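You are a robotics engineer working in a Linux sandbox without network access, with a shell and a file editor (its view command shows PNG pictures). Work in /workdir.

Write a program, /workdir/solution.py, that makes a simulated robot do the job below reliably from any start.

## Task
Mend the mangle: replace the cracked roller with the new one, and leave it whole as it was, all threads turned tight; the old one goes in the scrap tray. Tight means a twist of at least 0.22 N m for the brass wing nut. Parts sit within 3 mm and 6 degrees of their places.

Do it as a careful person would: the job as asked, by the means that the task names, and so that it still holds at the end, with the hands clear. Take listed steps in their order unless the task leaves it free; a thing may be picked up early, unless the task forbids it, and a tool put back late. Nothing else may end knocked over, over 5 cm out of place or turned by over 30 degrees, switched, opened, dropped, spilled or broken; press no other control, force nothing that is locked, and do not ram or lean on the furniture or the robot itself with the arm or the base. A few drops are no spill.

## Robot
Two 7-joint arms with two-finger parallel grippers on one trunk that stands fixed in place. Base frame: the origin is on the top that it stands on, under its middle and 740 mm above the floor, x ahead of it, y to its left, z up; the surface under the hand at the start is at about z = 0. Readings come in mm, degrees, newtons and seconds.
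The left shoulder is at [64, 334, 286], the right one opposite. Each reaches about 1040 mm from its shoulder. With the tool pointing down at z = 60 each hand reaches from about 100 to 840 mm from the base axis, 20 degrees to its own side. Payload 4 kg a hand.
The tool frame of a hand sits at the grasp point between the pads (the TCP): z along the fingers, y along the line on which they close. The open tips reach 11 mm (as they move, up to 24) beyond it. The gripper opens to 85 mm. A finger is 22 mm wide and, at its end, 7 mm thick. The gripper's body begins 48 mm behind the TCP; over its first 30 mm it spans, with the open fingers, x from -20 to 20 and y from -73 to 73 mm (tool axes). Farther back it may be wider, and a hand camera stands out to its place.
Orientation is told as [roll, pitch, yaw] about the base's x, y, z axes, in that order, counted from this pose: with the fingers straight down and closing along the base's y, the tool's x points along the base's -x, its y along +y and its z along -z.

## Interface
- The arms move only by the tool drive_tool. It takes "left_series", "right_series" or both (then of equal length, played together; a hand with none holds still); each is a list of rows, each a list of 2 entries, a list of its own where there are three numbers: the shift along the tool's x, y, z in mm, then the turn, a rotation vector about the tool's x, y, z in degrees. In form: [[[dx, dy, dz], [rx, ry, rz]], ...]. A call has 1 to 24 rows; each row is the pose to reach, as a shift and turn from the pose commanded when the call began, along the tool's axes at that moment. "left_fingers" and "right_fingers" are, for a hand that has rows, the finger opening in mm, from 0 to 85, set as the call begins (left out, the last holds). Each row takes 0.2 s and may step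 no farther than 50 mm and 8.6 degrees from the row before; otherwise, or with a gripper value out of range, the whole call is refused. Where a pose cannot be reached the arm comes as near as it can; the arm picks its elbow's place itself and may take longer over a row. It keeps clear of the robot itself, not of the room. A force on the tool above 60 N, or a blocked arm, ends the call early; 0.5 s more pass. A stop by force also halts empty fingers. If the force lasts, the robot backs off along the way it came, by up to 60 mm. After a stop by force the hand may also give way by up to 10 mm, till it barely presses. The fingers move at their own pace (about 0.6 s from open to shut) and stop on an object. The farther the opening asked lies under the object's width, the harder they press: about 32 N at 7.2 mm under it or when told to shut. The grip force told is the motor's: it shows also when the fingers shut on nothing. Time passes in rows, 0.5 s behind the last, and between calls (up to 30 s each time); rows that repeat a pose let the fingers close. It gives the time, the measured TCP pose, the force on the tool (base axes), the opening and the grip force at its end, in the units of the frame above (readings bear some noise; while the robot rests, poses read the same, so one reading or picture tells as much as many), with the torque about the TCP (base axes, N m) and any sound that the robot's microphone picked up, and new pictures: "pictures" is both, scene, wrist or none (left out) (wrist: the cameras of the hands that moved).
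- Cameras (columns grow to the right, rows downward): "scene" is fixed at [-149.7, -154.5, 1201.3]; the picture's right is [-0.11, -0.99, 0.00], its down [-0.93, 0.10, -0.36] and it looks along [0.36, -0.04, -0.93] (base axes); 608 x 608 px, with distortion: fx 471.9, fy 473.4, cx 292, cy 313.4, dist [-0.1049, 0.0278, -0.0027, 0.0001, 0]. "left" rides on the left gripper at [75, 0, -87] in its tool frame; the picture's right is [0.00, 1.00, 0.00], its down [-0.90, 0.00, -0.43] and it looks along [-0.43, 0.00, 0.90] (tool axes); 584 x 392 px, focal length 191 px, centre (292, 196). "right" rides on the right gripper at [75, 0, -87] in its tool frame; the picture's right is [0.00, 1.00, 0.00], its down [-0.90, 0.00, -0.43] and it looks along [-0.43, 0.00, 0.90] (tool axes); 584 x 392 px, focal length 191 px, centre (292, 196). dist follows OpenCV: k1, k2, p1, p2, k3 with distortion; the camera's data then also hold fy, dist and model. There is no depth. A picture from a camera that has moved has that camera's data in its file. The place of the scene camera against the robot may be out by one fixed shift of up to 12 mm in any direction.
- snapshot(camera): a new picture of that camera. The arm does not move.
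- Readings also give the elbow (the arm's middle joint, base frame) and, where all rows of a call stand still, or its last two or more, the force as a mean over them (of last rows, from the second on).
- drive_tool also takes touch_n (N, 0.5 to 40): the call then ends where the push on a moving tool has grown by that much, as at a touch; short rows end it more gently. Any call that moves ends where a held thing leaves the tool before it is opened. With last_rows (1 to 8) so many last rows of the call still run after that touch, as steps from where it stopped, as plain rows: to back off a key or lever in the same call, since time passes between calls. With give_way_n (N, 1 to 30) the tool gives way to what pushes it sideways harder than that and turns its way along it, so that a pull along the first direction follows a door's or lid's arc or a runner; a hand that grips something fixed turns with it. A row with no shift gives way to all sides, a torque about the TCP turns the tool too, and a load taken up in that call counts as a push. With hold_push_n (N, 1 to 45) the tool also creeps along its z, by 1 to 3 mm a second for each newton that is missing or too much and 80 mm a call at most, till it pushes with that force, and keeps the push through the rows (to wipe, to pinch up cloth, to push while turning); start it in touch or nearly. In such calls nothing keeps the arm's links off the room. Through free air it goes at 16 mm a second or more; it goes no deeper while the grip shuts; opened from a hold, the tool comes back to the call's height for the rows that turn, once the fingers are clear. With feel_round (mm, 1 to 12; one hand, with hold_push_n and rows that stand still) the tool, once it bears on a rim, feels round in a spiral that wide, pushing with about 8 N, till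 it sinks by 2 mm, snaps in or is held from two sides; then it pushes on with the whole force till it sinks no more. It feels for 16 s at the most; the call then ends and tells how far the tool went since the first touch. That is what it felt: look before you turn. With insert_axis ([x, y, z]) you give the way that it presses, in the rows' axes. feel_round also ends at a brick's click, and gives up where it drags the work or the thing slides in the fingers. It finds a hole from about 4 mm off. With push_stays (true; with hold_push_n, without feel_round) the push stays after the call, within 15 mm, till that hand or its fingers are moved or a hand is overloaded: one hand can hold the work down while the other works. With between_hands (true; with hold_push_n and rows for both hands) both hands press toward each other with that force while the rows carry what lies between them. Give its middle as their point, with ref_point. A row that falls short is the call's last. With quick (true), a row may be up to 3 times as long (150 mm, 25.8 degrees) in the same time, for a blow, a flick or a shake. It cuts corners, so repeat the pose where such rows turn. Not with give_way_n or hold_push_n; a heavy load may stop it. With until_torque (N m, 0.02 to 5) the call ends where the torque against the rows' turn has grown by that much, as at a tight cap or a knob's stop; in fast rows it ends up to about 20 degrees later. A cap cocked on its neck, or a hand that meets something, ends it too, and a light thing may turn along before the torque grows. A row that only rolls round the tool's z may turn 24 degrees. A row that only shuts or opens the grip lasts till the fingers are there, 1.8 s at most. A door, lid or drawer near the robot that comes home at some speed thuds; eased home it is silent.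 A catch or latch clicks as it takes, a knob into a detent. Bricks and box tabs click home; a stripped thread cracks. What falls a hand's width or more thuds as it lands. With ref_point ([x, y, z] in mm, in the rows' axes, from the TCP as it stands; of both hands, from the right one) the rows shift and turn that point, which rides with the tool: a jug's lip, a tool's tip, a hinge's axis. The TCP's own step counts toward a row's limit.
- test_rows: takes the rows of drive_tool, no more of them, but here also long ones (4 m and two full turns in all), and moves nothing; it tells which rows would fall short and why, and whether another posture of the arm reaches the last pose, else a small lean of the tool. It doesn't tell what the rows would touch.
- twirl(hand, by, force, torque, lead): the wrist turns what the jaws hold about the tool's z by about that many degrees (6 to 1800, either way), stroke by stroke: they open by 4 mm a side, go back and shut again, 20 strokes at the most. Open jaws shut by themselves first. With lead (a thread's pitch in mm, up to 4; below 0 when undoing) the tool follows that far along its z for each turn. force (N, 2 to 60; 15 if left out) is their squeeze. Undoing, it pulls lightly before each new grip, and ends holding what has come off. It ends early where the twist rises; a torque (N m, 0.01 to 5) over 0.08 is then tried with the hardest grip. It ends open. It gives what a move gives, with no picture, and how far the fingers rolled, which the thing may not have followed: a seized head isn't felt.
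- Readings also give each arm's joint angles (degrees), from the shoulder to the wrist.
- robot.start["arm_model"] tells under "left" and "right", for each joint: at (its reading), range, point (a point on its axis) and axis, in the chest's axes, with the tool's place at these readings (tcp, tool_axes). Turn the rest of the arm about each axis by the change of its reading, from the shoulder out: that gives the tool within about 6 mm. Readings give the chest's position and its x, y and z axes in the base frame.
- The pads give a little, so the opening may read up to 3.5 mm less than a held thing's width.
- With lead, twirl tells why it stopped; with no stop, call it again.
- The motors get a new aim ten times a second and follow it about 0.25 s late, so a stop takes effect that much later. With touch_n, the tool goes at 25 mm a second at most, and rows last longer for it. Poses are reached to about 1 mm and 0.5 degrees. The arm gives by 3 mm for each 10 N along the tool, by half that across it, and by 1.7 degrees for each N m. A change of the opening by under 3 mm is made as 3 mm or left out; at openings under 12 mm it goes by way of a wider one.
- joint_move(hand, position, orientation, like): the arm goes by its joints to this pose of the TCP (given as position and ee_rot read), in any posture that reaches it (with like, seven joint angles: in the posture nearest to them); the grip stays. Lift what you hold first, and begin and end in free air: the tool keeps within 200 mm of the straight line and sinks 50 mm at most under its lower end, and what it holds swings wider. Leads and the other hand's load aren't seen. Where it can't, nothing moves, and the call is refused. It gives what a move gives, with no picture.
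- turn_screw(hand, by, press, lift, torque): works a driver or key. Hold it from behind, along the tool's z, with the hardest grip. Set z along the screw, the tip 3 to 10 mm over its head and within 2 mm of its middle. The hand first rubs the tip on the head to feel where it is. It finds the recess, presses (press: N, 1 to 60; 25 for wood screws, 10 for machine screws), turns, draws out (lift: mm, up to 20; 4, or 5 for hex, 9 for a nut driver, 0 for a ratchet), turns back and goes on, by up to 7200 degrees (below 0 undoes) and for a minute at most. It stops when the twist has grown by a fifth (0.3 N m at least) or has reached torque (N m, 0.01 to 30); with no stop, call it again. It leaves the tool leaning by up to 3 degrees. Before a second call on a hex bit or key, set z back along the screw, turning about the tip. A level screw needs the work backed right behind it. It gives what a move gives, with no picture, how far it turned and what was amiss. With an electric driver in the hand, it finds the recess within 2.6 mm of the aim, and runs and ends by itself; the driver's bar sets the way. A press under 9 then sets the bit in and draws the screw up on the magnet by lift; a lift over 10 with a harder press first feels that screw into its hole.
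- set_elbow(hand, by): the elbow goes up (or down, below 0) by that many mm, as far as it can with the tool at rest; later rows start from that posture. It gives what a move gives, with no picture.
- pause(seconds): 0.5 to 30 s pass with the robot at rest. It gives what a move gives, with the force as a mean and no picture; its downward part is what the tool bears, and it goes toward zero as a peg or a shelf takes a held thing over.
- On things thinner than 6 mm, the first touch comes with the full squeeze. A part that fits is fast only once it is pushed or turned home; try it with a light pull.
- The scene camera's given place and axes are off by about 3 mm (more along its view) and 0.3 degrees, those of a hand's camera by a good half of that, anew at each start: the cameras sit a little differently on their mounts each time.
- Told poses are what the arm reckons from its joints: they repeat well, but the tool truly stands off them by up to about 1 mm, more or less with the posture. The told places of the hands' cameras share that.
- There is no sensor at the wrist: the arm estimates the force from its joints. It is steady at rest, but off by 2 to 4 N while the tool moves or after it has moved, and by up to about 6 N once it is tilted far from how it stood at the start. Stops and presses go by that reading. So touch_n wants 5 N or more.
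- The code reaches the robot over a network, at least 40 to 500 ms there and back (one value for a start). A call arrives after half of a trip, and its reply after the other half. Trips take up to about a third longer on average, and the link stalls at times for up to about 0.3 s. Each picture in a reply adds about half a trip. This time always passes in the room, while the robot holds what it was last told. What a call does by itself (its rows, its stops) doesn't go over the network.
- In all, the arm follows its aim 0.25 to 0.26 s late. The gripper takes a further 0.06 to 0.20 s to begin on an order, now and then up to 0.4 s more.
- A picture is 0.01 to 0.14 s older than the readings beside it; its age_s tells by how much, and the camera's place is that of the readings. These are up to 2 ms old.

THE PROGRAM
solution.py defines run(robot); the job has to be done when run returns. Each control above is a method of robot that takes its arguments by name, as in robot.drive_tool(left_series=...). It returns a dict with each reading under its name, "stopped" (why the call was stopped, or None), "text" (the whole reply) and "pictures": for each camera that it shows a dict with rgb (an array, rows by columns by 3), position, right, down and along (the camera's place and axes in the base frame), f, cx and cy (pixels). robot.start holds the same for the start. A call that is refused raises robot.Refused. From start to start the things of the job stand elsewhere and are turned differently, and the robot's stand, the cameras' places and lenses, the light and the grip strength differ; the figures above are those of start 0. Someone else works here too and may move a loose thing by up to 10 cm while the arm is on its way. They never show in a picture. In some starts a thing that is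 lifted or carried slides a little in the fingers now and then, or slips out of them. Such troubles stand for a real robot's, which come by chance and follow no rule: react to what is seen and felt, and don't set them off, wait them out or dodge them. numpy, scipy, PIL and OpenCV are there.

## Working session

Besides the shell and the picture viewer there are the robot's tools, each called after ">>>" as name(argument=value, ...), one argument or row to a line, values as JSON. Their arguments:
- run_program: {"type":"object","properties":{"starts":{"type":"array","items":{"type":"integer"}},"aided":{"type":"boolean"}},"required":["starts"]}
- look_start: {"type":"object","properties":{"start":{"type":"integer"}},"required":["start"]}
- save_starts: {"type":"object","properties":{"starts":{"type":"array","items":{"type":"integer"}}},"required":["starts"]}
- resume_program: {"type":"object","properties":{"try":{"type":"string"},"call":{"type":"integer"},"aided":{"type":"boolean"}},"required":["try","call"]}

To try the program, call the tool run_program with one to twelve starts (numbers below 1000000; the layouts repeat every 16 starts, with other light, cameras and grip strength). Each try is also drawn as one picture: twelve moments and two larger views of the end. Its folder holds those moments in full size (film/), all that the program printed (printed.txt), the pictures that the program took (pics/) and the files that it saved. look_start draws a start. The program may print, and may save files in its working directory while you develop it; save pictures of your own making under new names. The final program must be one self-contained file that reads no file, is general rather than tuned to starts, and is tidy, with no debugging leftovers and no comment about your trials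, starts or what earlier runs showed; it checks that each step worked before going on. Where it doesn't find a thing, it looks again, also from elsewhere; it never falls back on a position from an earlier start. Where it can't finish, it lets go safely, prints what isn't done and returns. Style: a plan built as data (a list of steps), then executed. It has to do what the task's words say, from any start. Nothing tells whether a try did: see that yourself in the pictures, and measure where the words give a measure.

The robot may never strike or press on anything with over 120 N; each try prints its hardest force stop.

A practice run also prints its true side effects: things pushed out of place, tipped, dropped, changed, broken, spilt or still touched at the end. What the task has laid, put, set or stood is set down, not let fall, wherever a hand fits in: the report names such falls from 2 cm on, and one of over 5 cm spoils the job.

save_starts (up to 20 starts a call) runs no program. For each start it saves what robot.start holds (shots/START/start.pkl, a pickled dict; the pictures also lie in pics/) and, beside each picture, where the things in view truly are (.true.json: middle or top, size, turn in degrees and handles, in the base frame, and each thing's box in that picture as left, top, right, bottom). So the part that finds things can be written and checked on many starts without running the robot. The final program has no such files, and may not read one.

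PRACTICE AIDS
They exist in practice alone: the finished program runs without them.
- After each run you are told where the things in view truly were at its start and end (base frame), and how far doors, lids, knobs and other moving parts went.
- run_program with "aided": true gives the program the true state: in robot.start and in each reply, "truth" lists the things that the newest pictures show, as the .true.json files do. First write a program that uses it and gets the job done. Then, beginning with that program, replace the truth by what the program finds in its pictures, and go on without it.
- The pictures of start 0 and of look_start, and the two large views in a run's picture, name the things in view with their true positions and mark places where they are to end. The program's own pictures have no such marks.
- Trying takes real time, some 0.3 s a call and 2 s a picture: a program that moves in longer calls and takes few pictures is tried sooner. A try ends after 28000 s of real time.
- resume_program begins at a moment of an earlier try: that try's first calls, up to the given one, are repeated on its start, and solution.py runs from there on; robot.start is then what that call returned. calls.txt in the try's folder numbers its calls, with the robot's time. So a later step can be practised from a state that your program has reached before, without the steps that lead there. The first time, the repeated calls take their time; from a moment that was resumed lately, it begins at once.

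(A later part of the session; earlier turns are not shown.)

```bash
cd /workdir; cat src/c_vision.py src/d_things.py
```

```text
# ---------------------------------------------------------------- pictures

class View:
    """One picture, its camera, and the parts of the robot that may hide things in it."""

    def __init__(self, picture, robot_bodies, eye_error=(0, 0, 0)):
        self.rgb = np.asarray(picture["rgb"], np.uint8)
        self.axes = np.array([picture["right"], picture["down"], picture["along"]], float)
        self.eye = picture["position"] + eye_error @ self.axes
        self.focal = np.array([picture["f"], picture.get("fy") or picture["f"]], float)
        self.middle = np.array([picture["cx"], picture["cy"]], float) - 0.5
        self.distortion = picture.get("dist")
        self.robot_bodies = robot_bodies
        self.masks = {}

    def project(self, points):
        """The pixels of points, and which of them lie in the picture."""
        local = (points - self.eye) @ self.axes.T
        flat = local[..., :2] / np.maximum(local[..., 2:], 1.0)
        inside = local[..., 2] > 10
        if self.distortion is not None:
            k1, k2, p1, p2, k3 = self.distortion
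            r2 = (flat ** 2).sum(-1, keepdims=True)
            inside &= r2[..., 0] < 1.3
            flat = (flat * (1 + r2 * (k1 + r2 * (k2 + r2 * k3))) + [p2, p1] * (r2 + 2 * flat ** 2)
                    + [p1, p2] * (2 * flat.prod(-1, keepdims=True)))
        pixels = flat * self.focal + self.middle
        size = np.array(self.rgb.shape[1::-1])
        return pixels, inside & ((pixels > 2) & (pixels < size - 3)).all(-1)

    def sees(self, points, bodies):
        """Which points lie in the picture and are hidden neither by the bodies nor by the robot."""
        rays = points - self.eye
        return self.project(points)[1] & (first_hit(bodies + self.robot_bodies, self.eye, unit(rays)) > norm(rays))

    def smooth(self):
        return cv2.GaussianBlur(self.rgb.astype(np.float32), (0, 0), 0.6)

    def tones(self):
        """The logarithm of the colours, counted from the grey of the bench."""
        tones = np.log(self.smooth + 14)
        greys = tones[:len(tones) * 2 // 3:4, ::4].reshape(-1, 3)
        greys = greys[np.argsort(np.ptp(greys, axis=1) + 3 * (greys[:, 1] < 4.1))[:len(greys) // 2]]
        paler = greys[np.ptp(greys, axis=1) < np.ptp(greys[0]) + 0.35]
        return tones - np.median(paler, axis=0)

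    def mask(self, colour):
        """For each pixel, how much it looks like that colour: 0 is not at all, 1 is plainly."""
        if colour not in self.masks:
            self.masks[colour] = COLOURS[colour](*cv2.split(self.tones)).astype(np.float32)
        return self.masks[colour]

    def shows(self, colour, points):
        return sample(self.mask(colour), self.project(points)[0])


def plain(tone):
    return ramp(cv2.morphologyEx(cv2.blur(tone, (3, 3)), cv2.MORPH_GRADIENT, np.ones((5, 5), np.uint8)), 0.22, 0.14)


def printed(tone):
    """Where pale paper bears many fine dark marks."""
    paper = cv2.morphologyEx(tone, cv2.MORPH_CLOSE, np.ones((11, 11), np.uint8))
    ink = ramp(paper - tone, 0.08, 0.2) * ramp(paper, -0.05, 0.1)
    return ramp(cv2.blur(ink, (21, 21)), 0.06, 0.22)


COLOURS = {
    "yellow": lambda r, g, b: ramp(g - b, 0.15, 0.4) * ramp(r - g, -0.1, 0.02) * ramp(r - g, 0.75, 0.6),
    "green": lambda r, g, b: ramp(g - r, 0.12, 0.35) * ramp(g - b, 0.0, 0.15),
    "red": lambda r, g, b: ramp(r - g, 0.35, 0.6) * ramp((g - b) - 0.3 * (r - g), 0.12, 0.02),
    "black": lambda r, g, b: ramp(np.maximum(r, g), -0.3, -0.7) * ramp(g - r, 0.3, 0.15) * ramp(r - b, 0.45, 0.25),
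    "white": lambda r, g, b: 2.5 * np.maximum((r + g + b) / 3 + 0.2, 0) * ramp(abs(r - b), 0.35, 0.22),
    "printed": lambda r, g, b: printed(b),
    "gaudy": lambda r, g, b: ramp(abs(r - g) + abs(g - b), 0.25, 0.4),
    "bench": lambda r, g, b: ramp(abs(r - g) + abs(g - b), 0.25, 0.15) * ramp(abs(r + 0.2), 0.8, 0.65) * plain(g),
}


def sample(image, pixels):
    flat = pixels.reshape(-1, 1, 2).astype(np.float32)
    values = [cv2.remap(image, flat[i:i + 30000], None, cv2.INTER_LINEAR, borderMode=cv2.BORDER_REPLICATE)
              for i in range(0, len(flat), 30000)]
    return np.concatenate(values or [[]]).reshape(pixels.shape[:-1] + image.shape[2:])


# ---------------------------------------------------------------- fitting a model to pictures

Fit = namedtuple("Fit", "pose support eye_error")
ACROSS, SLIDING, LEVEL, FREE = [0, 1], [0, 1, 5], [0, 1, 2, 5], [0, 1, 2, 3, 4, 5]
BETWEEN_PADS, EYE = [0, 2, 4], [6, 7, 8]


def visible_edges(view, bodies, others):
    """The bodies' edge points in sight: place, pixel, outward direction there, and whether on the outline."""
    found = []
    for shape, pose, _ in bodies:
        points, along, first, second = shape.edges @ pose[:3, :3].T
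        points = points + pose[:3, 3]
        to_eye = unit(view.eye - points)
        facing = np.array([(first * to_eye).sum(1), (second * to_eye).sum(1)])
        bend = (first * second).sum(1)
        outline = (facing.min(0) <= 0) & (facing.max(0) > 0)
        crease = (facing.min(0) > 0.12) & ((bend < 0.75) | (bend > 0.9999))
        found.append(np.column_stack([points, along, unit(first + second), outline])[outline | crease])
    found = np.vstack(found)
    found = found[view.sees(found[:, :3] + 0.4 * found[:, 6:9], bodies + others)]
    points, along, outward = found[:, :3], found[:, 3:6], found[:, 6:9]
    pixels, ahead, outside = view.project(np.stack([points, points + along, points + outward]))[0]
    normals = unit((ahead - pixels)[:, ::-1] * [1, -1])
    normals *= np.where(((outside - pixels) * normals).sum(1) < 0, -1, 1)[:, None]
    return points, pixels, normals, found[:, 9] > 0


def contrast(change):
    """The size of a change of colour, in which hue counts for more than brightness."""
    brightness = change.mean(-1)
    return np.hypot(brightness, 1.5 * norm(change - brightness[..., None]))


def edge_peaks(view, pixels, normals, outline, colour, reach):
    """The four clearest edges on the line across each model edge: their offsets and strengths."""
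    steps = np.arange(-reach - 2, reach + 2.01, 0.5)
    line = pixels[:, None] + steps[:, None] * normals[:, None]
    colours, tones = sample(view.smooth, line), sample(view.tones, line)
    slope = contrast(colours[:, 4:-2] - colours[:, 2:-4])
    before, here, after = slope[:, :-2], slope[:, 1:-1], slope[:, 2:]
    offsets = steps[4:-4] + 0.25 * (after - before) / np.maximum(2 * here - before - after, 1e-6)
    jump = contrast(tones[:, 6:-2] - tones[:, 2:-6]) ** 2
    strength = np.where((here > before) & (here >= after), jump / (jump + 0.15 ** 2), 0)
    if colour:
        mask = sample(view.mask(colour), line)
        strength *= np.where(outline[:, None], 0.6 + 0.4 * np.clip(3 * (mask[:, :-8] - mask[:, 8:]), -1, 1), 0.8)
    best = np.argsort(-strength, axis=1)[:, :4]
    return np.take_along_axis(offsets, best, 1).clip(-99, 99), np.take_along_axis(strength, best, 1)


def fit(bodies, pose, views, others, free, doubt, axes=HERE):
    """Move bodies, given in the frame `pose`, till their edges lie on those in the pictures.

    `free` lists what may change: three shifts and three turns along `axes`, and three shifts of the
    camera on its mount, which the views take on. `doubt` is about how many mm the pose may be out.
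    Support is the share of the edges that were found.
    """
    size = max(norm(apply(body.pose, body.shape.centre)) + body.shape.radius for body in bodies)
    colour = bodies[0].colour if len(bodies) == 1 else None
    basis = np.kron(np.diag([1, 1.5 / size, 1]), axes[:3, :3])[:, free]
    moved, support = np.zeros(len(free)), 0.0
    for blur in (doubt, doubt / 2, doubt / 5, 0):
        placed = [Body(body.shape, pose @ body.pose) for body in bodies]
        rows = []
        for view in views:
            points, pixels, normals, outline = visible_edges(view, placed, others)
            if len(points) < 8:
                continue
            pull = ((view.project(points + np.eye(3)[:, None] * 0.1)[0] - pixels) * normals).sum(2).T / 0.1
            width = np.clip(0.7 * blur * norm(pull), 0.7, 14)
            peaks = edge_peaks(view, pixels, normals, outline, colour, np.ceil(2 * width.max() + 1))
            slopes = np.hstack([pull, np.cross(points - pose[:3, 3], pull), -pull @ view.axes.T])
            rows.append((slopes @ basis, width, *peaks))
        if not rows:
            return Fit(pose, 0.0, np.zeros(3))
        slopes, width, offsets, strength = map(np.concatenate, zip(*rows))
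        step = np.zeros(len(free))
        for narrowing in (1, 1, 0.8, 0.65, 0.5, 0.5):
            spread = np.maximum(width * narrowing, 0.7)[:, None]
            match = strength * np.exp(-0.5 * ((offsets - (slopes @ step)[:, None]) / spread) ** 2)
            weights = match * strength / (match.sum(1, keepdims=True) + 0.3) / spread ** 2
            caution = 3 / doubt ** 2
            step = np.linalg.solve(slopes.T * weights.sum(1) @ slopes + caution * np.eye(len(free)),
                                   slopes.T @ (weights * offsets).sum(1) - caution * moved)
        moved += step
        motion = basis @ step
        pose = shift(motion[:3]) @ turned_in_place(pose, turn(np.degrees(motion[3:6])))
        for view in views:
            view.eye = view.eye + motion[6:] @ view.axes
        support = match.max(1).sum() / (len(match) + 10)
    return Fit(pose, support, (basis @ moved)[6:])


# ---------------------------------------------------------------- searching pictures

def outline_probes(half_length, half_width, margin, height):
    """Pairs of points round a rectangle: one that lies inside a thing's outline, and one outside it."""
    pairs = []
    for u, v in itertools.product(np.linspace(-1, 1, 3 + half_length // 35), (-1, 0, 1)):
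        if v or abs(u) == 1:
            inside = np.array([u * half_length, v * half_width, height])
            pairs.append([inside, inside + margin * np.array([int(u), v, 0])])
    return np.array(pairs)


def search(probes, colour, views, others, middle, reach, cell, yaws, count):
    """The level poses near `middle` where the probes best show that colour inside and not outside."""
    border = int(norm(probes[..., :2]).max() / cell) + 1
    spans = [np.arange(-int(half / cell) - border, int(half / cell) + border + 1) * cell for half in reach]
    plane = grid(*spans, [0.0])[:, :, 0] + middle
    alike = [body for body in others if body.colour == colour]
    layers = {}
    for height in np.unique(probes[..., 2]):
        points, layer = (plane + height * Z).reshape(-1, 3), []
        for view in views:
            weight = np.zeros(len(points))
            shown = np.flatnonzero(view.project(points)[1])
            rays = points[shown] - view.eye
            counts = view.sees(points[shown], others) & np.isinf(first_hit(alike, view.eye, unit(rays)))
            weight[shown] = counts * np.minimum(2 * view.focal[0] / norm(rays), 1.5) * unit(rays)[:, 2] ** 2
            layer.append([view.shows(colour, points), weight])
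        layers[height] = np.array(layer, np.float32).transpose(1, 0, 2).reshape(2, len(views), *plane.shape[:2])

    def read(point, yaw):
        row, column = border + np.round(apply(turn(Z, yaw), point)[:2] / cell).astype(int)
        return layers[point[2]][:, :, row:row + len(spans[0]) - 2 * border, column:column + len(spans[1]) - 2 * border]

    scores = []
    for yaw in yaws:
        agreed, asked = 0.0, 0.15 * len(probes)
        for inside, outside in probes:
            (inner, inner_weight), (outer, outer_weight) = read(inside, yaw), read(outside, yaw)
            weight = np.minimum(inner_weight, outer_weight)
            agreed, asked = agreed + (weight * ramp(inner - outer, 0.1, 0.45)).sum(0), asked + weight.sum(0)
        scores.append(cv2.GaussianBlur(agreed / asked, (0, 0), 0.8))
    best, best_yaw = np.max(scores, 0), np.argmax(scores, 0)
    peaks = sorted(zip(*np.nonzero((best == ndimage.maximum_filter(best, 7)) & (best > 0.2))), key=lambda at: -best[at])
    return [(best[at], shift(plane[border:, border:][at]) @ turn(Z, yaws[best_yaw[at]])) for at in peaks[:count]]


# ---------------------------------------------------------------- the kinds of things

Grip = namedtuple("Grip", "centre axis width depths ahead cost", defaults=[0, 0])
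Grip.__doc__ = """Where the pads close on a thing, along which of its axes, and how wide it is there.

The fingertips go between the two `depths` past the centre, and `ahead` of it toward the camera."""


@dataclass(eq=False)
class Kind:
    """What one sort of thing looks like and how it can be handled.

    `rests` are the ways it can lie, upright first; from the leans in `settling` it drops upright.
    `twins` are the turns that leave it the same, as does any turn about `round_about`.
    """
    shape: Shape
    colour: str
    probes: np.ndarray
    search_yaws: range
    rests: list
    twins: list
    grips: list = field(default_factory=list)
    round_about: np.ndarray = None
    settling: list = field(default_factory=list)

    @property
    def small(self):
        return self.shape.radius < 50

    def lying(self, rotation):
        """The pose, so turned, in which it rests on the ground with its middle over the origin."""
        middle = apply(rotation, self.shape.centre)
        return shift(-middle[0], -middle[1], -apply(rotation, self.shape.corners)[:, 2].min()) @ rotation

    def like(self, pose, other):
        """Of the poses that look the same as this one, the one nearest to the other."""
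        pose = max((pose @ twin for twin in self.twins), key=lambda twin: (twin * other)[:3, :3].sum())
        if self.round_about is None:
            return pose
        rotation = turn(swing(other[:3, :3] @ self.round_about, pose[:3, :3] @ self.round_about))
        return shift(pose[:3, 3]) @ rotation @ shift(-other[:3, 3]) @ other

    def squared(self, pose):
        """The same pose, with a round thing that lies on its side rolled so that its y is level."""
        if self.round_about is None or abs(pose[2, :3] @ self.round_about) > 0.9:
            return pose
        level = unit(np.cross(Z, pose[:3, :3] @ self.round_about))
        return turned_in_place(pose, turn(swing(pose[:3, 1], level if level @ pose[:3, 1] > 0 else -level)))


def spun(axis, step, whole=360):
    return [turn(axis, degrees) for degrees in range(0, whole, step)]


def combined(firsts, seconds):
    return [first @ second for first in firsts for second in seconds]


NUTS = Kind(NUT, "yellow", outline_probes(3, 3, 22, 8), range(1),
            [HERE] + [turn(X, 90) @ turn(Z, sag) for sag in (17, -17)], spun(Z, 180),
            [Grip((0, 0, 5.5), apply(turn(Z, flat), Y), 15, (1, 3.2)) for flat in (22.5, -22.5)]
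            + [Grip((0, 0, 15), apply(turn(Z, sag), X), 40, (4, 9), 0, 5) for sag in (17, -17)],
            settling=[turn(X, 20), turn(X, -20)])
SPRINGS = Kind(SPRING, "black", outline_probes(4, 4, 22, 13), range(1),
               [HERE, turn(Y, 90)], combined(spun(X, 180), spun(Z, 30)),
               [Grip((0, 0, 0), side[:3, 1], 21, (0, 5)) for side in spun(Z, 30, 180)], Z)
BLOCKS = Kind(BLOCK, "yellow", outline_probes(7, 7, 32, 15), range(1),
              spun(X, 90) + [turn(Y, 90), turn(Y, -90)], [HERE],
              [Grip((-9, 0, 11), Y, 32, (1, 6)), Grip((-9, 0, 11), Y, 32, (-2, -0.5), 0, 0.1),
               Grip((-10.7, 0, 11), X, 49, (0, 6), 0, 2), Grip((-11, 0, 11), Z, 22, (0, 6), 0, 2)])
BARS = Kind(BAR, "yellow", outline_probes(145, 6, 28, 12), range(0, 180, 5),
            spun(X, 90, 180), combined(spun(X, 180), spun(Z, 180)),
            [Grip((0, 0, 0), Y, 34, (1, 4.5), ahead, cost) for ahead, cost in ((45, 0), (0, 2), (85, 3))]
            + [Grip((0, 0, 0), Z, 16, (-8, -6))], settling=[turn(X, 50), turn(X, -50)])
NEW_ROLLERS = Kind(ROLLER, "white", outline_probes(85, 10, 28, 25), range(0, 180, 6), [HERE], spun(Z, 180),
                   [Grip((0, 0, 0), apply(turn(X, lean), Y), 45, (5, 10), ahead, abs(ahead - 8) / 20)
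                    for lean in (0, 12, -12, 24, -24) for ahead in (8, 25, 42, -8, -25, -42)], X)
OLD_ROLLERS = replace(NEW_ROLLERS, colour="yellow")
TRAYS = Kind(TRAY, "red", outline_probes(135, 35, 35, 14), range(0, 180, 10), [HERE], spun(Z, 180))
RESTS = Kind(ROLLER_REST, "yellow", outline_probes(60, 55, 30, 5), range(0, 180, 10), [HERE], spun(Z, 180))


@dataclass(eq=False)
class Thing:
    """A loose thing: where it is thought to be, and where it belongs in the mangle's frame."""
    name: str
    kind: Kind
    seat: np.ndarray = None
    pose: np.ndarray = None

    def at(self, pose):
        return Body(self.kind.shape, pose, self.kind.colour)


# ---------------------------------------------------------------- recognising things

Sighting = namedtuple("Sighting", "quality pose")
CONVINCING, PLAIN = 0.33, 0.6


def sight(kind, pose, views, others, free, doubt, axes=HERE):
    """Fit a thing to the pictures; the quality counts both its edges and its colour."""
    fitted = fit([Body(kind.shape, HERE, kind.colour)], pose, views, others, free, doubt, axes)
    points = apply(fitted.pose, kind.shape.core)
    coloured = np.concatenate([view.shows(kind.colour, points[view.sees(points, others)]) for view in views])
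    return Sighting(fitted.support * ramp(coloured.clip(0, 1).sum() / (len(coloured) + 1), 0.15, 0.65), fitted.pose)


def best_first(sightings):
    return sorted(sightings, key=lambda sighting: -sighting.quality)


def best_of(sightings):
    return best_first([*sightings, Sighting(0.0, None)])[0]


def sharpen(kind, pose, views, others):
    """The closest fit from a rough pose; a thing is taken to stand higher, or to lean, only if that is plainly better."""
    best = sight(kind, pose, views, others, SLIDING, 4)
    for free in (LEVEL, FREE) if kind.grips else ():
        freer = sight(kind, sight(kind, best.pose, views, others, free, 7).pose, views, others, free, 3)
        length, degrees = apart(best.pose, kind.like(freer.pose, best.pose))
        if freer.quality > best.quality + 0.03 and (length > 2.5 or degrees > 150 / kind.shape.radius):
            best = freer
    core = apply(best.pose, kind.shape.core)
    buried = np.mean(np.minimum(distance([body for body in others if body.shape is not STUD], core), core[:, 2]) < -2)
    return best._replace(quality=best.quality * ramp(buried, 0.6, 0.1))


def recognise(kind, spot, views, others):
    """Try each way in which a thing may lie at a spot; the answer is the likeliest few."""
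    rests = combined(spun(Z, 30), kind.rests) if kind.small else kind.rests
    return best_first(sight(kind, spot @ kind.lying(rest), views, others, SLIDING, 8 if kind.small else 10)
                      for rest in rests)[:5]
```

```bash
cd /workdir; cat src/e_arm.py src/f_scene.py
```

```text
# ---------------------------------------------------------------- the arms

WIDE_OPEN = 85
TRAVEL_PACE, NEAR_PACE, TOUCH_PACE = 40.0, 5.0, 1.2  # mm for each row


class Setback(Exception):
    """Something did not go as it was meant to, but may at another try."""


class Lost(Exception):
    """A thing cannot be found anywhere."""


def eased(count):
    """Shares of a way, in steps of 1 / count at most, that begin and end gently."""
    speeds = np.ones(int(np.ceil(count)) + (count > 1))
    speeds[[0, -1]] = 0.5
    return np.cumsum(speeds) / speeds.sum()


def between(start, goal, share):
    return shift(share * (goal - start)[:3, 3]) @ start @ turn(rotation_vector(inverse(start) @ goal), share)


def straight(start, goal, pace):
    length, degrees = apart(start, goal)
    return [between(start, goal, share) for share in eased(max(length / pace, degrees / 7, 1))]


def raised(pose, height):
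    return shift(0, 0, height) @ pose


class Arm:
    """One arm: its readings, its reach and its plain moves."""

    def __init__(self, rig, side):
        self.rig, self.side = rig, side
        model = rig.readings["arm_model"][side]
        shoulder = np.array([*model["point"][0][:2], model["point"][1][2]])
        self.shoulder = rig.readings["chest position"] + shoulder @ np.array(rig.readings["chest axes"])
        self.foot, self.outward = shift(*self.shoulder[:2], 0), np.sign(self.shoulder[1])
        self.roll_sign = -np.sign(np.dot(model["axis"][-1], model["tool_axes"][2]))
        self.eye_error = np.zeros(3)
        self.aim, self.parked = self.pose, self.bodies()

    def reading(self, name):
        return np.asarray(self.rig.readings[f"{self.side}_{name}"], float)

    @property
    def pose(self):
        pose = shift(self.reading("position"))
        pose[:3, :3] = Rotation.from_euler("xyz", self.reading("ee_rot"), degrees=True).as_matrix()
        return pose @ FINGERS_DOWN

    @property
    def opening(self):
        return float(self.reading("grip_width"))

    def bodies(self):
        joints = [self.shoulder, self.reading("elbow"), apply(self.pose, -WRIST_TO_TCP * Z)]
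        return [Body(link, shift(a) @ turn(swing(Z, b - a))) for link, a, b in zip(ARM_LINKS, joints, joints[1:])
                ] + [Body(hand(round(self.opening)), self.pose)]

    def elbow(self, pose):
        """Where the elbow is for a pose, when it stands upright."""
        wrist = apply(pose, -WRIST_TO_TCP * Z) - self.shoulder
        span = norm(wrist)
        rise = np.degrees(np.arccos((span ** 2 + UPPER_ARM ** 2 - FOREARM ** 2) / (2 * span * UPPER_ARM)))
        return self.shoulder + UPPER_ARM * apply(turn(unit(np.cross(wrist, Z)), rise), unit(wrist))

    def polar(self, pose):
        """A pose as the wrist's radius and bearing from the shoulder, the TCP's height, roll and lean."""
        wrist = apply(pose, -WRIST_TO_TCP * Z) - self.shoulder
        local = turn(Z, -heading(wrist)) @ pose
        lean = swing(-Z, local[:3, 2])
        return np.array([norm(wrist[:2]), heading(wrist), pose[2, 3], heading((turn(-lean) @ local)[:, 0]), *lean[:2]])

    def from_polar(self, radius, bearing, height, roll=0, lean_x=0, lean_y=0):
        pose = (shift(self.shoulder) @ turn(Z, bearing) @ shift(radius, 0, 0) @ turn([lean_x, lean_y, 0])
                @ turn(Z, roll + 180) @ FINGERS_DOWN @ shift(0, 0, WRIST_TO_TCP))
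        return raised(pose, height - pose[2, 3])

    def strain(self, pose, leeway=0):
        """How awkward a pose is for the arm: 0 is easy, and infinite is out of its reach."""
        wrist = apply(pose, -WRIST_TO_TCP * Z)
        radius, bearing, _, roll = self.polar(pose)[:4]
        span = norm(wrist - self.shoulder)
        if (min(span - 250, 722 - span, radius - 105, 125 - abs(bearing), 155 - abs(roll)) < -leeway
                or angle(wrist - self.elbow(pose), pose[:3, 2]) > 112 + leeway):
            return np.inf
        return ramp(abs(roll), 90, 160) + ramp(span, 600, 722) + 0.5 * ramp(span, 280, 249)

    def arc(self, start, goal, bulge=0):
        """The way between two poses round the shoulder, which keeps the wrist within its range."""
        first, last = self.polar(start), self.polar(goal)
        roll = self.roll_sign * self.reading("joint angles")[-1]
        first[3] = roll + wrap(first[3] - roll) if abs(first[3]) > 150 else first[3]

        def along(share):
            radius, *rest = first + share * (last - first)
            return self.from_polar(radius + bulge * np.sin(np.pi * share), *rest)

        steps = [apart(along(share), along(share + 0.05)) for share in np.arange(0, 1, 0.05)]
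        return [along(share) for share in eased(max(*20 * np.max(steps, axis=0) / [TRAVEL_PACE, 8], 1))]

    def drive(self, rows, fingers=None, **options):
        """Drive the rows and keep track of the commanded pose; the answer is why the arm stopped, if it did."""
        options[f"{self.side}_series"] = np.round(rows, 3).tolist()
        if fingers is not None:
            options[f"{self.side}_fingers"] = float(min(fingers, WIDE_OPEN))
        stopped = self.rig.call("drive_tool", **options)["stopped"]
        unloaded = norm(self.reading("wrist_force")) < 5
        self.aim = between(self.aim @ shift(rows[-1][0]) @ turn(rows[-1][1]), self.pose, 1 if stopped else 0.3 * unloaded)
        return stopped

    def follow(self, poses, **options):
        while poses:
            steps = [inverse(self.aim) @ pose for pose in poses[:24]]
            rows = list(itertools.takewhile(lambda row: norm(row[1]) < 170,
                                            [(step[:3, 3], rotation_vector(step)) for step in steps]))
            if stopped := self.drive(rows, **options):
                return stopped
            length, degrees = apart(self.pose, poses[len(rows) - 1])
            if length > 12 or degrees > 5:
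                self.aim = self.pose
                raise Setback("the arm fell short of its aim")
            poses = poses[len(rows):]
        return None

    def run(self, poses, **options):
        if stopped := self.follow(poses, **options):
            raise Setback(stopped)

    def swing_to(self, goal):
        self.run(self.arc(self.aim, goal))

    def rise(self, height, pace, **options):
        """Go straight up, or down if the height is negative."""
        return self.follow(straight(self.aim, raised(self.aim, height), pace), **options)

    def fingers(self, opening):
        self.drive(np.zeros((1, 2, 3)), opening)

    def feel_round(self):
        """Rub the held part round on what it has met, till it finds its way down."""
        self.drive(np.zeros((3, 2, 3)), hold_push_n=8, feel_round=5, insert_axis=(-self.aim[2, :3]).tolist())
        self.aim = self.pose

    def twist(self, degrees, step, about=HERE, **options):
        """Turn about the z of a frame given in the tool's, and follow the stud's thread along it."""
        axis, point = about[:3, 2], about[:3, 3]
        return self.drive([(point - apply(turn(axis, part), point) + axis * PITCH * part / 360, axis * part)
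                           for part in np.linspace(0, degrees, int(abs(degrees) / step) + 2)[1:]], **options)

    def look(self):
        picture = self.rig.call("snapshot", camera=self.side)["pictures"][self.side]
        return View(picture, self.rig.bodies(), self.eye_error)


class Rig:
    """The whole robot, with its latest readings."""

    def __init__(self, robot):
        self.robot, self.readings = robot, dict(robot.start)
        self.arms = [Arm(self, "left"), Arm(self, "right")]
        self.trunk = [Body(MAST, HERE)] + [Body(ARM_BASE, arm.foot) for arm in self.arms]

    def call(self, control, **arguments):
        try:
            reply = getattr(self.robot, control)(**arguments)
        except self.robot.Refused as refusal:
            raise Setback(f"{control} was refused: {refusal}") from refusal
        self.readings.update(reply)
        return reply

    def other(self, arm):
        return self.arms[1 - self.arms.index(arm)]

    def bodies(self):
        return self.trunk + [link for arm in self.arms for link in arm.bodies()]

    def overview(self):
        return View(self.call("snapshot", camera="scene")["pictures"]["scene"], self.bodies())


# ---------------------------------------------------------------- what is known of the bench

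CELL = 10.0
LEDGES = (40, 126, 148, 194)
WHOLE_BENCH = np.array([300.0, 0.0, 0.0]), (400, 950)


class Scene:
    """The mangle, the loose things, the clutter, the bare parts of the bench and its edges."""

    def __init__(self, trunk):
        self.trunk = trunk
        ends = {"plain end": shift(STUD_X, 0, 0), "crank end": turn(Z, 180) @ shift(STUD_X, 0, 0)}
        things = [Thing("pressure bar", BARS, shift(0, 0, BAR_Z)), Thing("scrap tray", TRAYS), Thing("roller rest", RESTS),
                  Thing("cracked roller", OLD_ROLLERS, shift(0, 0, ROLLER_Z)),
                  Thing("new roller", NEW_ROLLERS, shift(0, 0, ROLLER_Z))]
        for name, kind, height in (("wing nut", NUTS, NUT_Z), ("spring", SPRINGS, SPRING_Z), ("block", BLOCKS, BLOCK_Z)):
            things += [Thing(f"{name}, {end}", kind, raised(stud, height)) for end, stud in ends.items()]
        self.things = {thing.name: thing for thing in things}
        self.frame = [Body(FRAME, HERE, "green"), Body(CROSS_BEAM, HERE, "green"), Body(LOWER_ROLLER, HERE, "white"),
                      Body(CRANK, HERE, "black")] + [Body(STUD, stud) for stud in ends.values()]
        self.mangle, self.clutter, self.walls = None, [], np.zeros((0, 3))
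        self.cells = grid(np.arange(-250, 950, CELL), np.arange(-1150, 1150, CELL), [0.0])[:, :, 0]
        self.top = self.bare = np.ones(self.cells.shape[:2], bool)

    def bodies(self, without=None):
        fixed = [body._replace(pose=self.mangle @ body.pose) for body in self.frame if self.mangle is not None]
        return fixed + self.clutter + [thing.at(thing.pose) for thing in self.things.values()
                                       if thing is not without and thing.pose is not None]

    def in_seat(self, part):
        seat = self.mangle @ part.seat
        length, degrees = apart(part.kind.like(part.pose, seat), seat)
        return length < 2.8 and (angle(part.pose[:3, 2], Z) < 10 if part.kind is NUTS else degrees < 5)

    def stud_under(self, part, pose):
        """The stud that a nut in this pose sits on, if any."""
        for stud in self.bodies():
            offset = (pose - stud.pose)[:3, 3]
            if part.kind is NUTS and stud.shape is STUD and norm(offset[:2]) < 4 and offset[2] > BAR_Z and pose[2, 2] > 0.9:
                return stud
        return None

    def ground(self, point, without):
        """The point below this one where something would come to rest."""
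        return point - min(first_hit(self.bodies(without), point, -Z[None])[0], point[2]) * Z

    def find_mangle(self, views):
        parts = [thing for thing in self.things.values() if thing.seat is not None and thing.kind is not NEW_ROLLERS]
        whole = self.frame + [part.at(part.seat) for part in parts]
        places = search(outline_probes(155, 50, 25, 6), "green", views, [], *WHOLE_BENCH, 8, range(0, 180, 6), 3)
        fits = [fit(whole, place @ end, views, [], SLIDING, 15) for _, place in places for end in spun(Z, 180)]
        best = max(fits, key=lambda fitted: fitted.support, default=None)
        if best is None or best.support < CONVINCING:
            return False
        self.mangle = best.pose
        for part in parts:
            part.pose = self.mangle @ part.seat
        return True

    def measure_mangle(self, views, free, doubt):
        """Fit the mangle with the parts that are on it; the answer is how far the camera is off its mount."""
        things = [thing for thing in self.things.values() if thing.pose is not None]
        parts = [part for part in things if part.seat is not None and self.in_seat(part)]
        fixed = [body for body in self.frame if body.shape is not CRANK]
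        fitted = fit(fixed, self.mangle, views, [thing.at(thing.pose) for thing in things], free, doubt)
        if fitted.support < CONVINCING:
            return None
        for part in parts:
            part.pose = fitted.pose @ inverse(self.mangle) @ part.pose
        self.mangle = fitted.pose
        return fitted.eye_error

    def find_leaflet(self, views):
        probes = apply(PAGE, outline_probes(170, 100, 85, 0)).round()
        places = search(probes, "printed", views, self.bodies(), *WHOLE_BENCH, 12, range(0, 360, 8), 3)
        fits = [fit([Body(LEAFLET, HERE, "white")], place, views, self.bodies(), SLIDING, 30)
                for score, place in places if score > max(0.3, 0.8 * places[0][0])]
        if fits:
            self.clutter.append(Body(LEAFLET_STAND, max(fits, key=lambda fitted: fitted.support).pose, "white"))

    def spots(self, thing, views, middle, reach, count):
        """The places, best first, where the pictures show a patch of a thing's size and colour."""
        kind, others = thing.kind, self.bodies(thing)
        areas = [(middle * [1, 1, 0], reach)]
        if kind.small:
            areas += [(self.mangle[:3, 3] + level * Z, (170, 170)) for level in LEDGES]
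        found = []
        for centre, half in areas:
            cell = 3 if kind.small and max(half) < 350 else 5
            for score, spot in search(kind.probes, kind.colour, views, others, centre, half, cell, kind.search_yaws, count):
                step = self.ground(spot[:3, 3] + 12 * Z, thing)[2] - centre[2]
                if abs(step) < 11:
                    found.append(Sighting(score, raised(spot, step)))
        return best_first(found)[:count]

    def candidates(self, thing, views, middle, reach, count):
        """The spots where a thing may be, best first, each with the likeliest ways for it to lie there."""
        found = [(score, recognise(thing.kind, spot, views, self.bodies(thing)))
                 for score, spot in self.spots(thing, views, middle, reach, count)]
        found.sort(key=lambda pair: -pair[0] - pair[1][0].quality)
        return [[sighting.pose for sighting in sightings] for _, sightings in found]

    def identify(self, thing, guess, views):
        """Find a thing in close pictures, where it is guessed to be or near there."""
        kind, others = thing.kind, self.bodies(thing)
        spins = spun(Z, 30, 180) if kind is NUTS else [HERE]
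        best = best_of(sharpen(kind, guess @ spin, views, others) for spin in spins)
        if best.quality < PLAIN:
            seats = [] if thing.seat is None else [self.mangle @ thing.seat @ spin for spin in spins]
            nearby = self.candidates(thing, views, guess[:3, 3], (130, 130), 2)
            other = best_of(sharpen(kind, pose, views, others) for pose in itertools.chain(seats, *nearby))
            if other.quality > best.quality + 0.05:
                best = other
        if best.quality >= CONVINCING:
            thing.pose = kind.like(best.pose, guess)
        return best.quality >= CONVINCING

    def vote(self, colour, views, without=None):
        """For each cell of the bench, the share of the views of it in which it has that colour."""
        points, agreed, asked = self.cells.reshape(-1, 3), 0.0, 0.02
        for view in views:
            weight = view.sees(points, self.bodies(without)) * unit(points - view.eye)[:, 2] ** 2
            agreed, asked = agreed + weight * view.shows(colour, points), asked + weight
        return (agreed / asked).reshape(self.bare.shape)

    def footprints(self, bodies):
        covered = np.zeros(self.bare.shape, np.uint8)
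        for shape, pose, _ in bodies:
            corners = (apply(pose, shape.corners) - self.cells[0, 0])[:, 1::-1] / CELL
            cv2.fillConvexPoly(covered, cv2.convexHull(corners.round().astype(np.int32)), 1)
        return covered > 0

    def bench_edge(self, facing, views, covered):
        """The first long straight line on the bench top, going from the mangle along the x of `facing`."""
        reaches = np.arange(280, 1000, 4.0)
        points = apply(facing, grid(reaches, np.arange(-300, 301, 20), [0.0])[:, :, 0])
        agreed, asked = 0.0, 3.0
        for view in views:
            shown = view.sees(points.reshape(-1, 3), self.bodies()).reshape(points.shape[:2])
            weight = (shown & ~self.lookup(covered, points)) * unit(points - view.eye)[..., 2] ** 2
            weight, tones = np.minimum(weight[4:], weight[:-4]), sample(view.tones, view.project(points)[0])
            agreed = agreed + (weight * ramp(contrast(tones[4:] - tones[:-4]), 0.04, 0.15)).sum(1)
            asked = asked + weight.sum(1)
        reach = reaches[3 + np.argmax(agreed / asked >= 0.8 * (agreed / asked).max())]
        return [*facing[:2, 0], -reach - facing[:2, 0] @ facing[:2, 3]]

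    def map_bench(self, views):
        """Find the bench's edges, where it is bare, and what else stands on it."""
        covered = ndimage.binary_dilation(self.footprints(self.bodies() + self.trunk), iterations=4)
        edges = np.array([self.bench_edge(self.mangle @ side, views, covered) for side in spun(Z, 90)])
        self.walls = edges[edges[:, 0] > -0.7]
        self.top = (self.cells[..., :2] @ edges[:, :2].T + edges[:, 2]).max(-1) < -CELL
        self.bare = self.top & (self.vote("bench", views) > 0.6)
        strange = ndimage.binary_opening((self.vote("gaudy", views) > 0.6) & self.top & ~covered, np.ones((3, 3)))
        lumps, count = ndimage.label(strange)
        for lump in range(1, count + 1):
            foot = self.cells[ndimage.binary_dilation(lumps == lump)]
            self.clutter.append(Body(Shape([np.vstack([foot, foot + 110 * Z])]), HERE, "yellow"))

    def room(self, without):
        """For each cell, how far it is from anything that is not bare bench; edges and tall things count as nearer."""
        bodies = self.bodies(without) + self.trunk
        tall = [body for body in bodies if apply(body.pose, body.shape.corners)[:, 2].max() > 60]
        return CELL * np.minimum(ndimage.distance_transform_edt(self.bare & ~self.footprints(bodies)),
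                                 ndimage.distance_transform_edt(self.top & ~self.footprints(tall)) - 5)

    def lookup(self, values, points):
        index = np.round((points - self.cells[0, 0])[..., :2] / CELL).astype(int).clip(0, np.array(values.shape) - 1)
        return values[index[..., 0], index[..., 1]]

    def gap(self, bodies, obstacles, floor):
        """The least distance from the bodies to the obstacles, the floor and any wall along the bench's edges."""
        points = np.vstack([apply(body.pose, body.shape.skin) for body in bodies])
        studs = np.vstack([apply(stud.pose, STUD.skin[::3]) for stud in obstacles if stud.shape is STUD])
        return min(distance(obstacles, points).min(), distance(bodies, studs).min(), points[:, 2].min() - floor,
                   -(points[:, :2] @ self.walls[:, :2].T + self.walls[:, 2]).max())
```

```bash
cd /workdir; cat src/g_grips.py
```

```text
# ---------------------------------------------------------------- choosing grips and ways

Hold = namedtuple("Hold", "arm part inside width opening")
Hold.__doc__ = "A part in a hand: its pose in the tool frame, and the opening of the fingers on it and round it."

ROOMY, TIGHT = 12.0, 1.0
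TRAVEL_FLOOR = 40.0
STROKE_END = 90.0


def cheapest(options, further):
    """Nearly the best of some (cost, option) pairs; `further` completes an option and tells what that adds."""
    best, feasible = (np.inf, None), 0
    for cost, option in sorted(options, key=lambda pair: pair[0]):
        if cost >= best[0] - 0.1 * feasible:
            break
        extra, whole = further(option)
        feasible += np.isfinite(extra)
        if cost + extra < best[0]:
            best = cost + extra, whole
    return best


class Planner:
    """Works out how the hands can look at things, take them and carry them, without moving anything."""

    def __init__(self, rig, scene):
        self.rig, self.scene = rig, scene
        self.failures = []

    def gap(self, arm, pose, opening, hold=None, floor=TRAVEL_FLOOR, without=None):
        moving = [Body(hand(round(opening)), pose)] + ([hold.part.at(pose @ hold.inside)] if hold else [])
        other = self.rig.other(arm)
        robot = [Body(MAST, HERE), Body(ARM_ROOM, arm.foot), Body(ARM_BASE, other.foot), *other.parked]
        return self.scene.gap(moving, self.scene.bodies(hold.part if hold else without) + robot, floor)

    def effort(self, arm, pose):
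        """The cost of a pose as such: the arm's strain, the hand's lean, and whether the like has failed before."""
        failed = sum(who is arm and np.all(np.less(apart(pose, where), (25, 8))) for who, where in self.failures)
        return arm.strain(pose) + angle(pose[:3, 2], -Z) / 20 + 2 * failed

    def crowding(self, hold, pose):
        """The cost of the open hand's way down to a part and up again; on a stud it has to swing round, too."""
        arm, part = hold.arm, hold.part
        poses = [raised(pose, height) for height in (0, 12, 30, 55, 90, 130, 175, 225) if pose[2, 3] + height < 310]
        if self.scene.stud_under(part, pose @ hold.inside):
            radius, bearing, height, roll, *lean = arm.polar(pose)
            if norm(lean) > 5 or abs(roll) > STROKE_END + 15:
                return np.inf
            poses += [arm.from_polar(radius, bearing, height, share * STROKE_END) for share in (-1, -0.5, 0, 0.5, 1)]
        gap = np.inf
        for pose in poses:
            gap = min(gap, self.gap(arm, pose, hold.opening, floor=-ROOMY, without=part))
            if gap < TIGHT or np.isinf(arm.strain(pose)):
                return np.inf
        body = apply(poses[0], hand(hold.width).corners)
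        return np.inf if body[:, 2].min() < 0.5 else 2 * ramp(gap, 7, TIGHT)

    def holds(self, part):
        """Every way to close the fingers on a part where it lies, each with its cost."""
        kind = part.kind
        lying = kind.squared(part.pose)
        underside = apply(lying, kind.shape.corners)[:, 2].min()
        for grip, sign, tilt in itertools.product(kind.grips, (1, -1), range(-50, 51, 10)):
            across = sign * lying[:3, :3] @ grip.axis
            if abs(across[2]) > 0.45:
                continue
            tips = (from_axes(across, unit(across[2] * across - Z), apply(lying, grip.centre))
                    @ shift(grip.ahead, 0, 0) @ turn(Y, tilt))
            lowest = apply(tips, box((-11, 11), (-grip.width / 2 - 7, grip.width / 2 + 7), [0]))[:, 2].min()
            depth = min(grip.depths[1], (lowest - max(underside, 0) - TIGHT) / -tips[2, 2])
            if depth < grip.depths[0]:
                continue
            pose = tips @ shift(0, 0, depth - fingertip(grip.width))
            facing = lying if kind.round_about is None else lying @ turn(swing(Y, grip.axis))
            for arm in self.rig.arms:
                cost = grip.cost + self.effort(arm, pose)
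                for spare, penalty in ((20, 0), (9, 0.8)):
                    yield cost + penalty, (Hold(arm, part, inverse(pose) @ facing, grip.width, grip.width + spare), pose)

    def landing(self, hold, places):
        """The cost and the hand's pose for setting a held part down at the best of some places."""
        outside = inverse(hold.inside)
        options = [(cost + angle(pose[:3, 2], -Z) / 40, pose) for cost, place in places
                   if (pose := place @ outside)[2, 2] < -0.15]

        def further(pose):
            cost = self.effort(hold.arm, pose)
            if np.isfinite(cost) and self.scene.stud_under(hold.part, pose @ hold.inside):
                cost += abs(hold.arm.polar(pose)[3] - STROKE_END) / 20
            return (cost if np.isinf(cost) else cost + self.crowding(hold, pose)), pose

        return cheapest(options, further)

    def pick(self, part, places, busy):
        """The best hold, with the hand's pose, by which a part can be taken to one of the places."""
        def further(option):
            cost = self.crowding(*option)
            return (cost if np.isinf(cost) else cost + self.landing(option[0], places)[0]), option

        return cheapest([(cost + 0.4 * (option[0].arm is not busy), option) for cost, option in self.holds(part)], further)[1]

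    def clear_above(self, arm, pose, opening, hold=None):
        """The lowest pose over this one from which all the way up is roomy."""
        heights = np.arange(10, max(330 - pose[2, 3], 20), 6)[::-1]
        crowded = (height for height in heights if self.gap(arm, raised(pose, height), opening, hold) < ROOMY + 1)
        return raised(pose, next(crowded, 4) + 6)

    def way(self, arm, goal, opening, hold):
        """The three legs of the lowest clear way to a goal: up, across and down."""
        ends = arm.aim, goal
        needed = min(ROOMY, *[self.gap(arm, raised(end, 150), opening, hold) - 1 for end in ends])
        for height, bulge in itertools.product(np.arange(min(end[2, 3] for end in ends), 500, 20), (0, 120, -120)):
            up, over = [raised(end, max(height - end[2, 3], 0)) for end in ends]
            across = arm.arc(up, over, bulge)
            if (all(np.isfinite(arm.strain(pose, leeway=4)) for pose in across)
                    and all(self.gap(arm, pose, opening, hold) >= needed for pose in [up, *across])):
                return straight(arm.aim, up, TRAVEL_PACE / 2), across, straight(over, goal, TRAVEL_PACE / 2)
        raise Setback("there is no clear way")

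    def viewpoints(self, thing, guess, busy):
        """The arm and two poses from which its camera looks down on a thing from close by."""
        shape = thing.kind.shape
        middle = apply(guess, shape.centre)
        aside, far = 28 + shape.radius / 4, 110 + shape.radius * 0.6
        options = []
        for arm, yaw, ahead, extra in itertools.product(self.rig.arms, range(-180, 180, 30), (20, -5), (0, 40, 90, 150, 220)):
            level = shift(middle) @ turn(Z, heading(arm.aim[:, 1]) - 90 + yaw) @ FINGERS_DOWN
            poses = [level @ shift(-CAMERA_IN_TOOL + [ahead + 15 * side, aside * side, -far - extra]) for side in (-1, 1)]
            lengthwise = 0 if thing.kind.small else abs(level[:3, 0] @ guess[:3, 0])
            options.append((abs(yaw) / 180 + (extra - ahead) / 60 + 3 * lengthwise + (arm is not busy)
                            + max(self.effort(arm, pose) for pose in poses), (arm, poses)))

        def further(option):
            arm, poses = option
            eyes = [apply(pose, CAMERA_IN_TOOL) for pose in poses]
            blockers = [body for body in self.scene.bodies(thing) if body.shape is not STUD]
            hidden = sum(first_hit(blockers, eye, unit(middle - eye)[None])[0] < norm(middle - eye) - 30 for eye in eyes)
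            roomy = all(self.gap(arm, raised(pose, up), arm.opening) > ROOMY + 3 for pose in poses for up in (0, 60, 120))
            return (2 * hidden if roomy else np.inf), option

        return cheapest(options, further)[1]

    def parking(self, arm):
        """A high pose as far out to the arm's own side as the walls allow."""
        poses = [arm.from_polar(200, arm.outward * bearing, 450) for bearing in (70, 45, 20, 0)]
        return next((pose for pose in poses if self.gap(arm, pose, WIDE_OPEN) > 25), poses[-1])


# ---------------------------------------------------------------- places for a part

@dataclass
class Place:
    """Where a part is to go: the poses that will do, a last look before it lands, and the test afterwards."""
    scene: Scene
    part: Thing

    def look_again(self, view):
        pass

    def slack(self):
        """How far above its expected height the part may come to rest."""
        return 15.0


class Seat(Place):
    def poses(self):
        seat = self.scene.mangle @ self.part.seat
        if self.part.kind is NUTS:
            return [(0, raised(seat, THREAD_START - NUT_Z) @ spin) for spin in spun(Z, 15)]
        return [(0, seat @ twin) for twin in ([HERE] if self.part.kind is BARS else self.part.kind.twins)]

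    def look_again(self, view):
        self.scene.measure_mangle([view], ACROSS, 1.5)

    def slack(self):
        return 2.4 if self.part.kind is NUTS else 7.0

    def reached(self):
        return self.scene.in_seat(self.part)


class Aside(Place):
    def poses(self):
        """Bare spots near the part's seat; the more upright it stands there, the better."""
        scene, kind = self.scene, self.part.kind
        room, spots = scene.room(self.part), scene.cells[::3, ::3].reshape(-1, 3)
        spots = spots[scene.lookup(room, spots) > 30]
        remote = norm((spots - (scene.mangle @ self.part.seat)[:3, 3])[:, :2]) / 300
        poses = []
        for rotation in combined(spun(Z, 30), kind.rests + kind.settling):
            lying = kind.lying(turn(Z, heading(scene.mangle[:, 0])) @ rotation)
            free = scene.lookup(room, spots[:, None] + apply(lying, kind.shape.skin[::12])).min(1)
            costs = remote + 2 * ramp(free, 50, 25) + np.where(free < 25, np.inf, angle(lying[:3, 2], Z) / 5)
            poses += [(costs[at], shift(spots[at]) @ lying) for at in np.argsort(costs)[[0, 1, 3, 6, 10, 16, 25, 40, 60]]]
        least = min(cost for cost, _ in poses)
        return [(cost - least, pose) for cost, pose in poses]

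    def reached(self):
        return apply(self.part.pose, self.part.kind.shape.corners)[:, 2].min() < 5


class ScrapTray(Place):
    def poses(self):
        tray = self.scene.things["scrap tray"].pose
        return [(0, raised(tray, 4) @ twin @ self.part.kind.lying(HERE)) for twin in spun(Z, 180)]

    def look_again(self, view):
        tray = self.scene.things["scrap tray"]
        if not self.scene.identify(tray, tray.pose, [view]):
            raise Setback("the scrap tray is no longer there")

    def reached(self):
        inside = apply(inverse(self.scene.things["scrap tray"].pose) @ self.part.pose, ROLLER.corners)
        return np.all(abs(inside) < [150, 50, 56])
```

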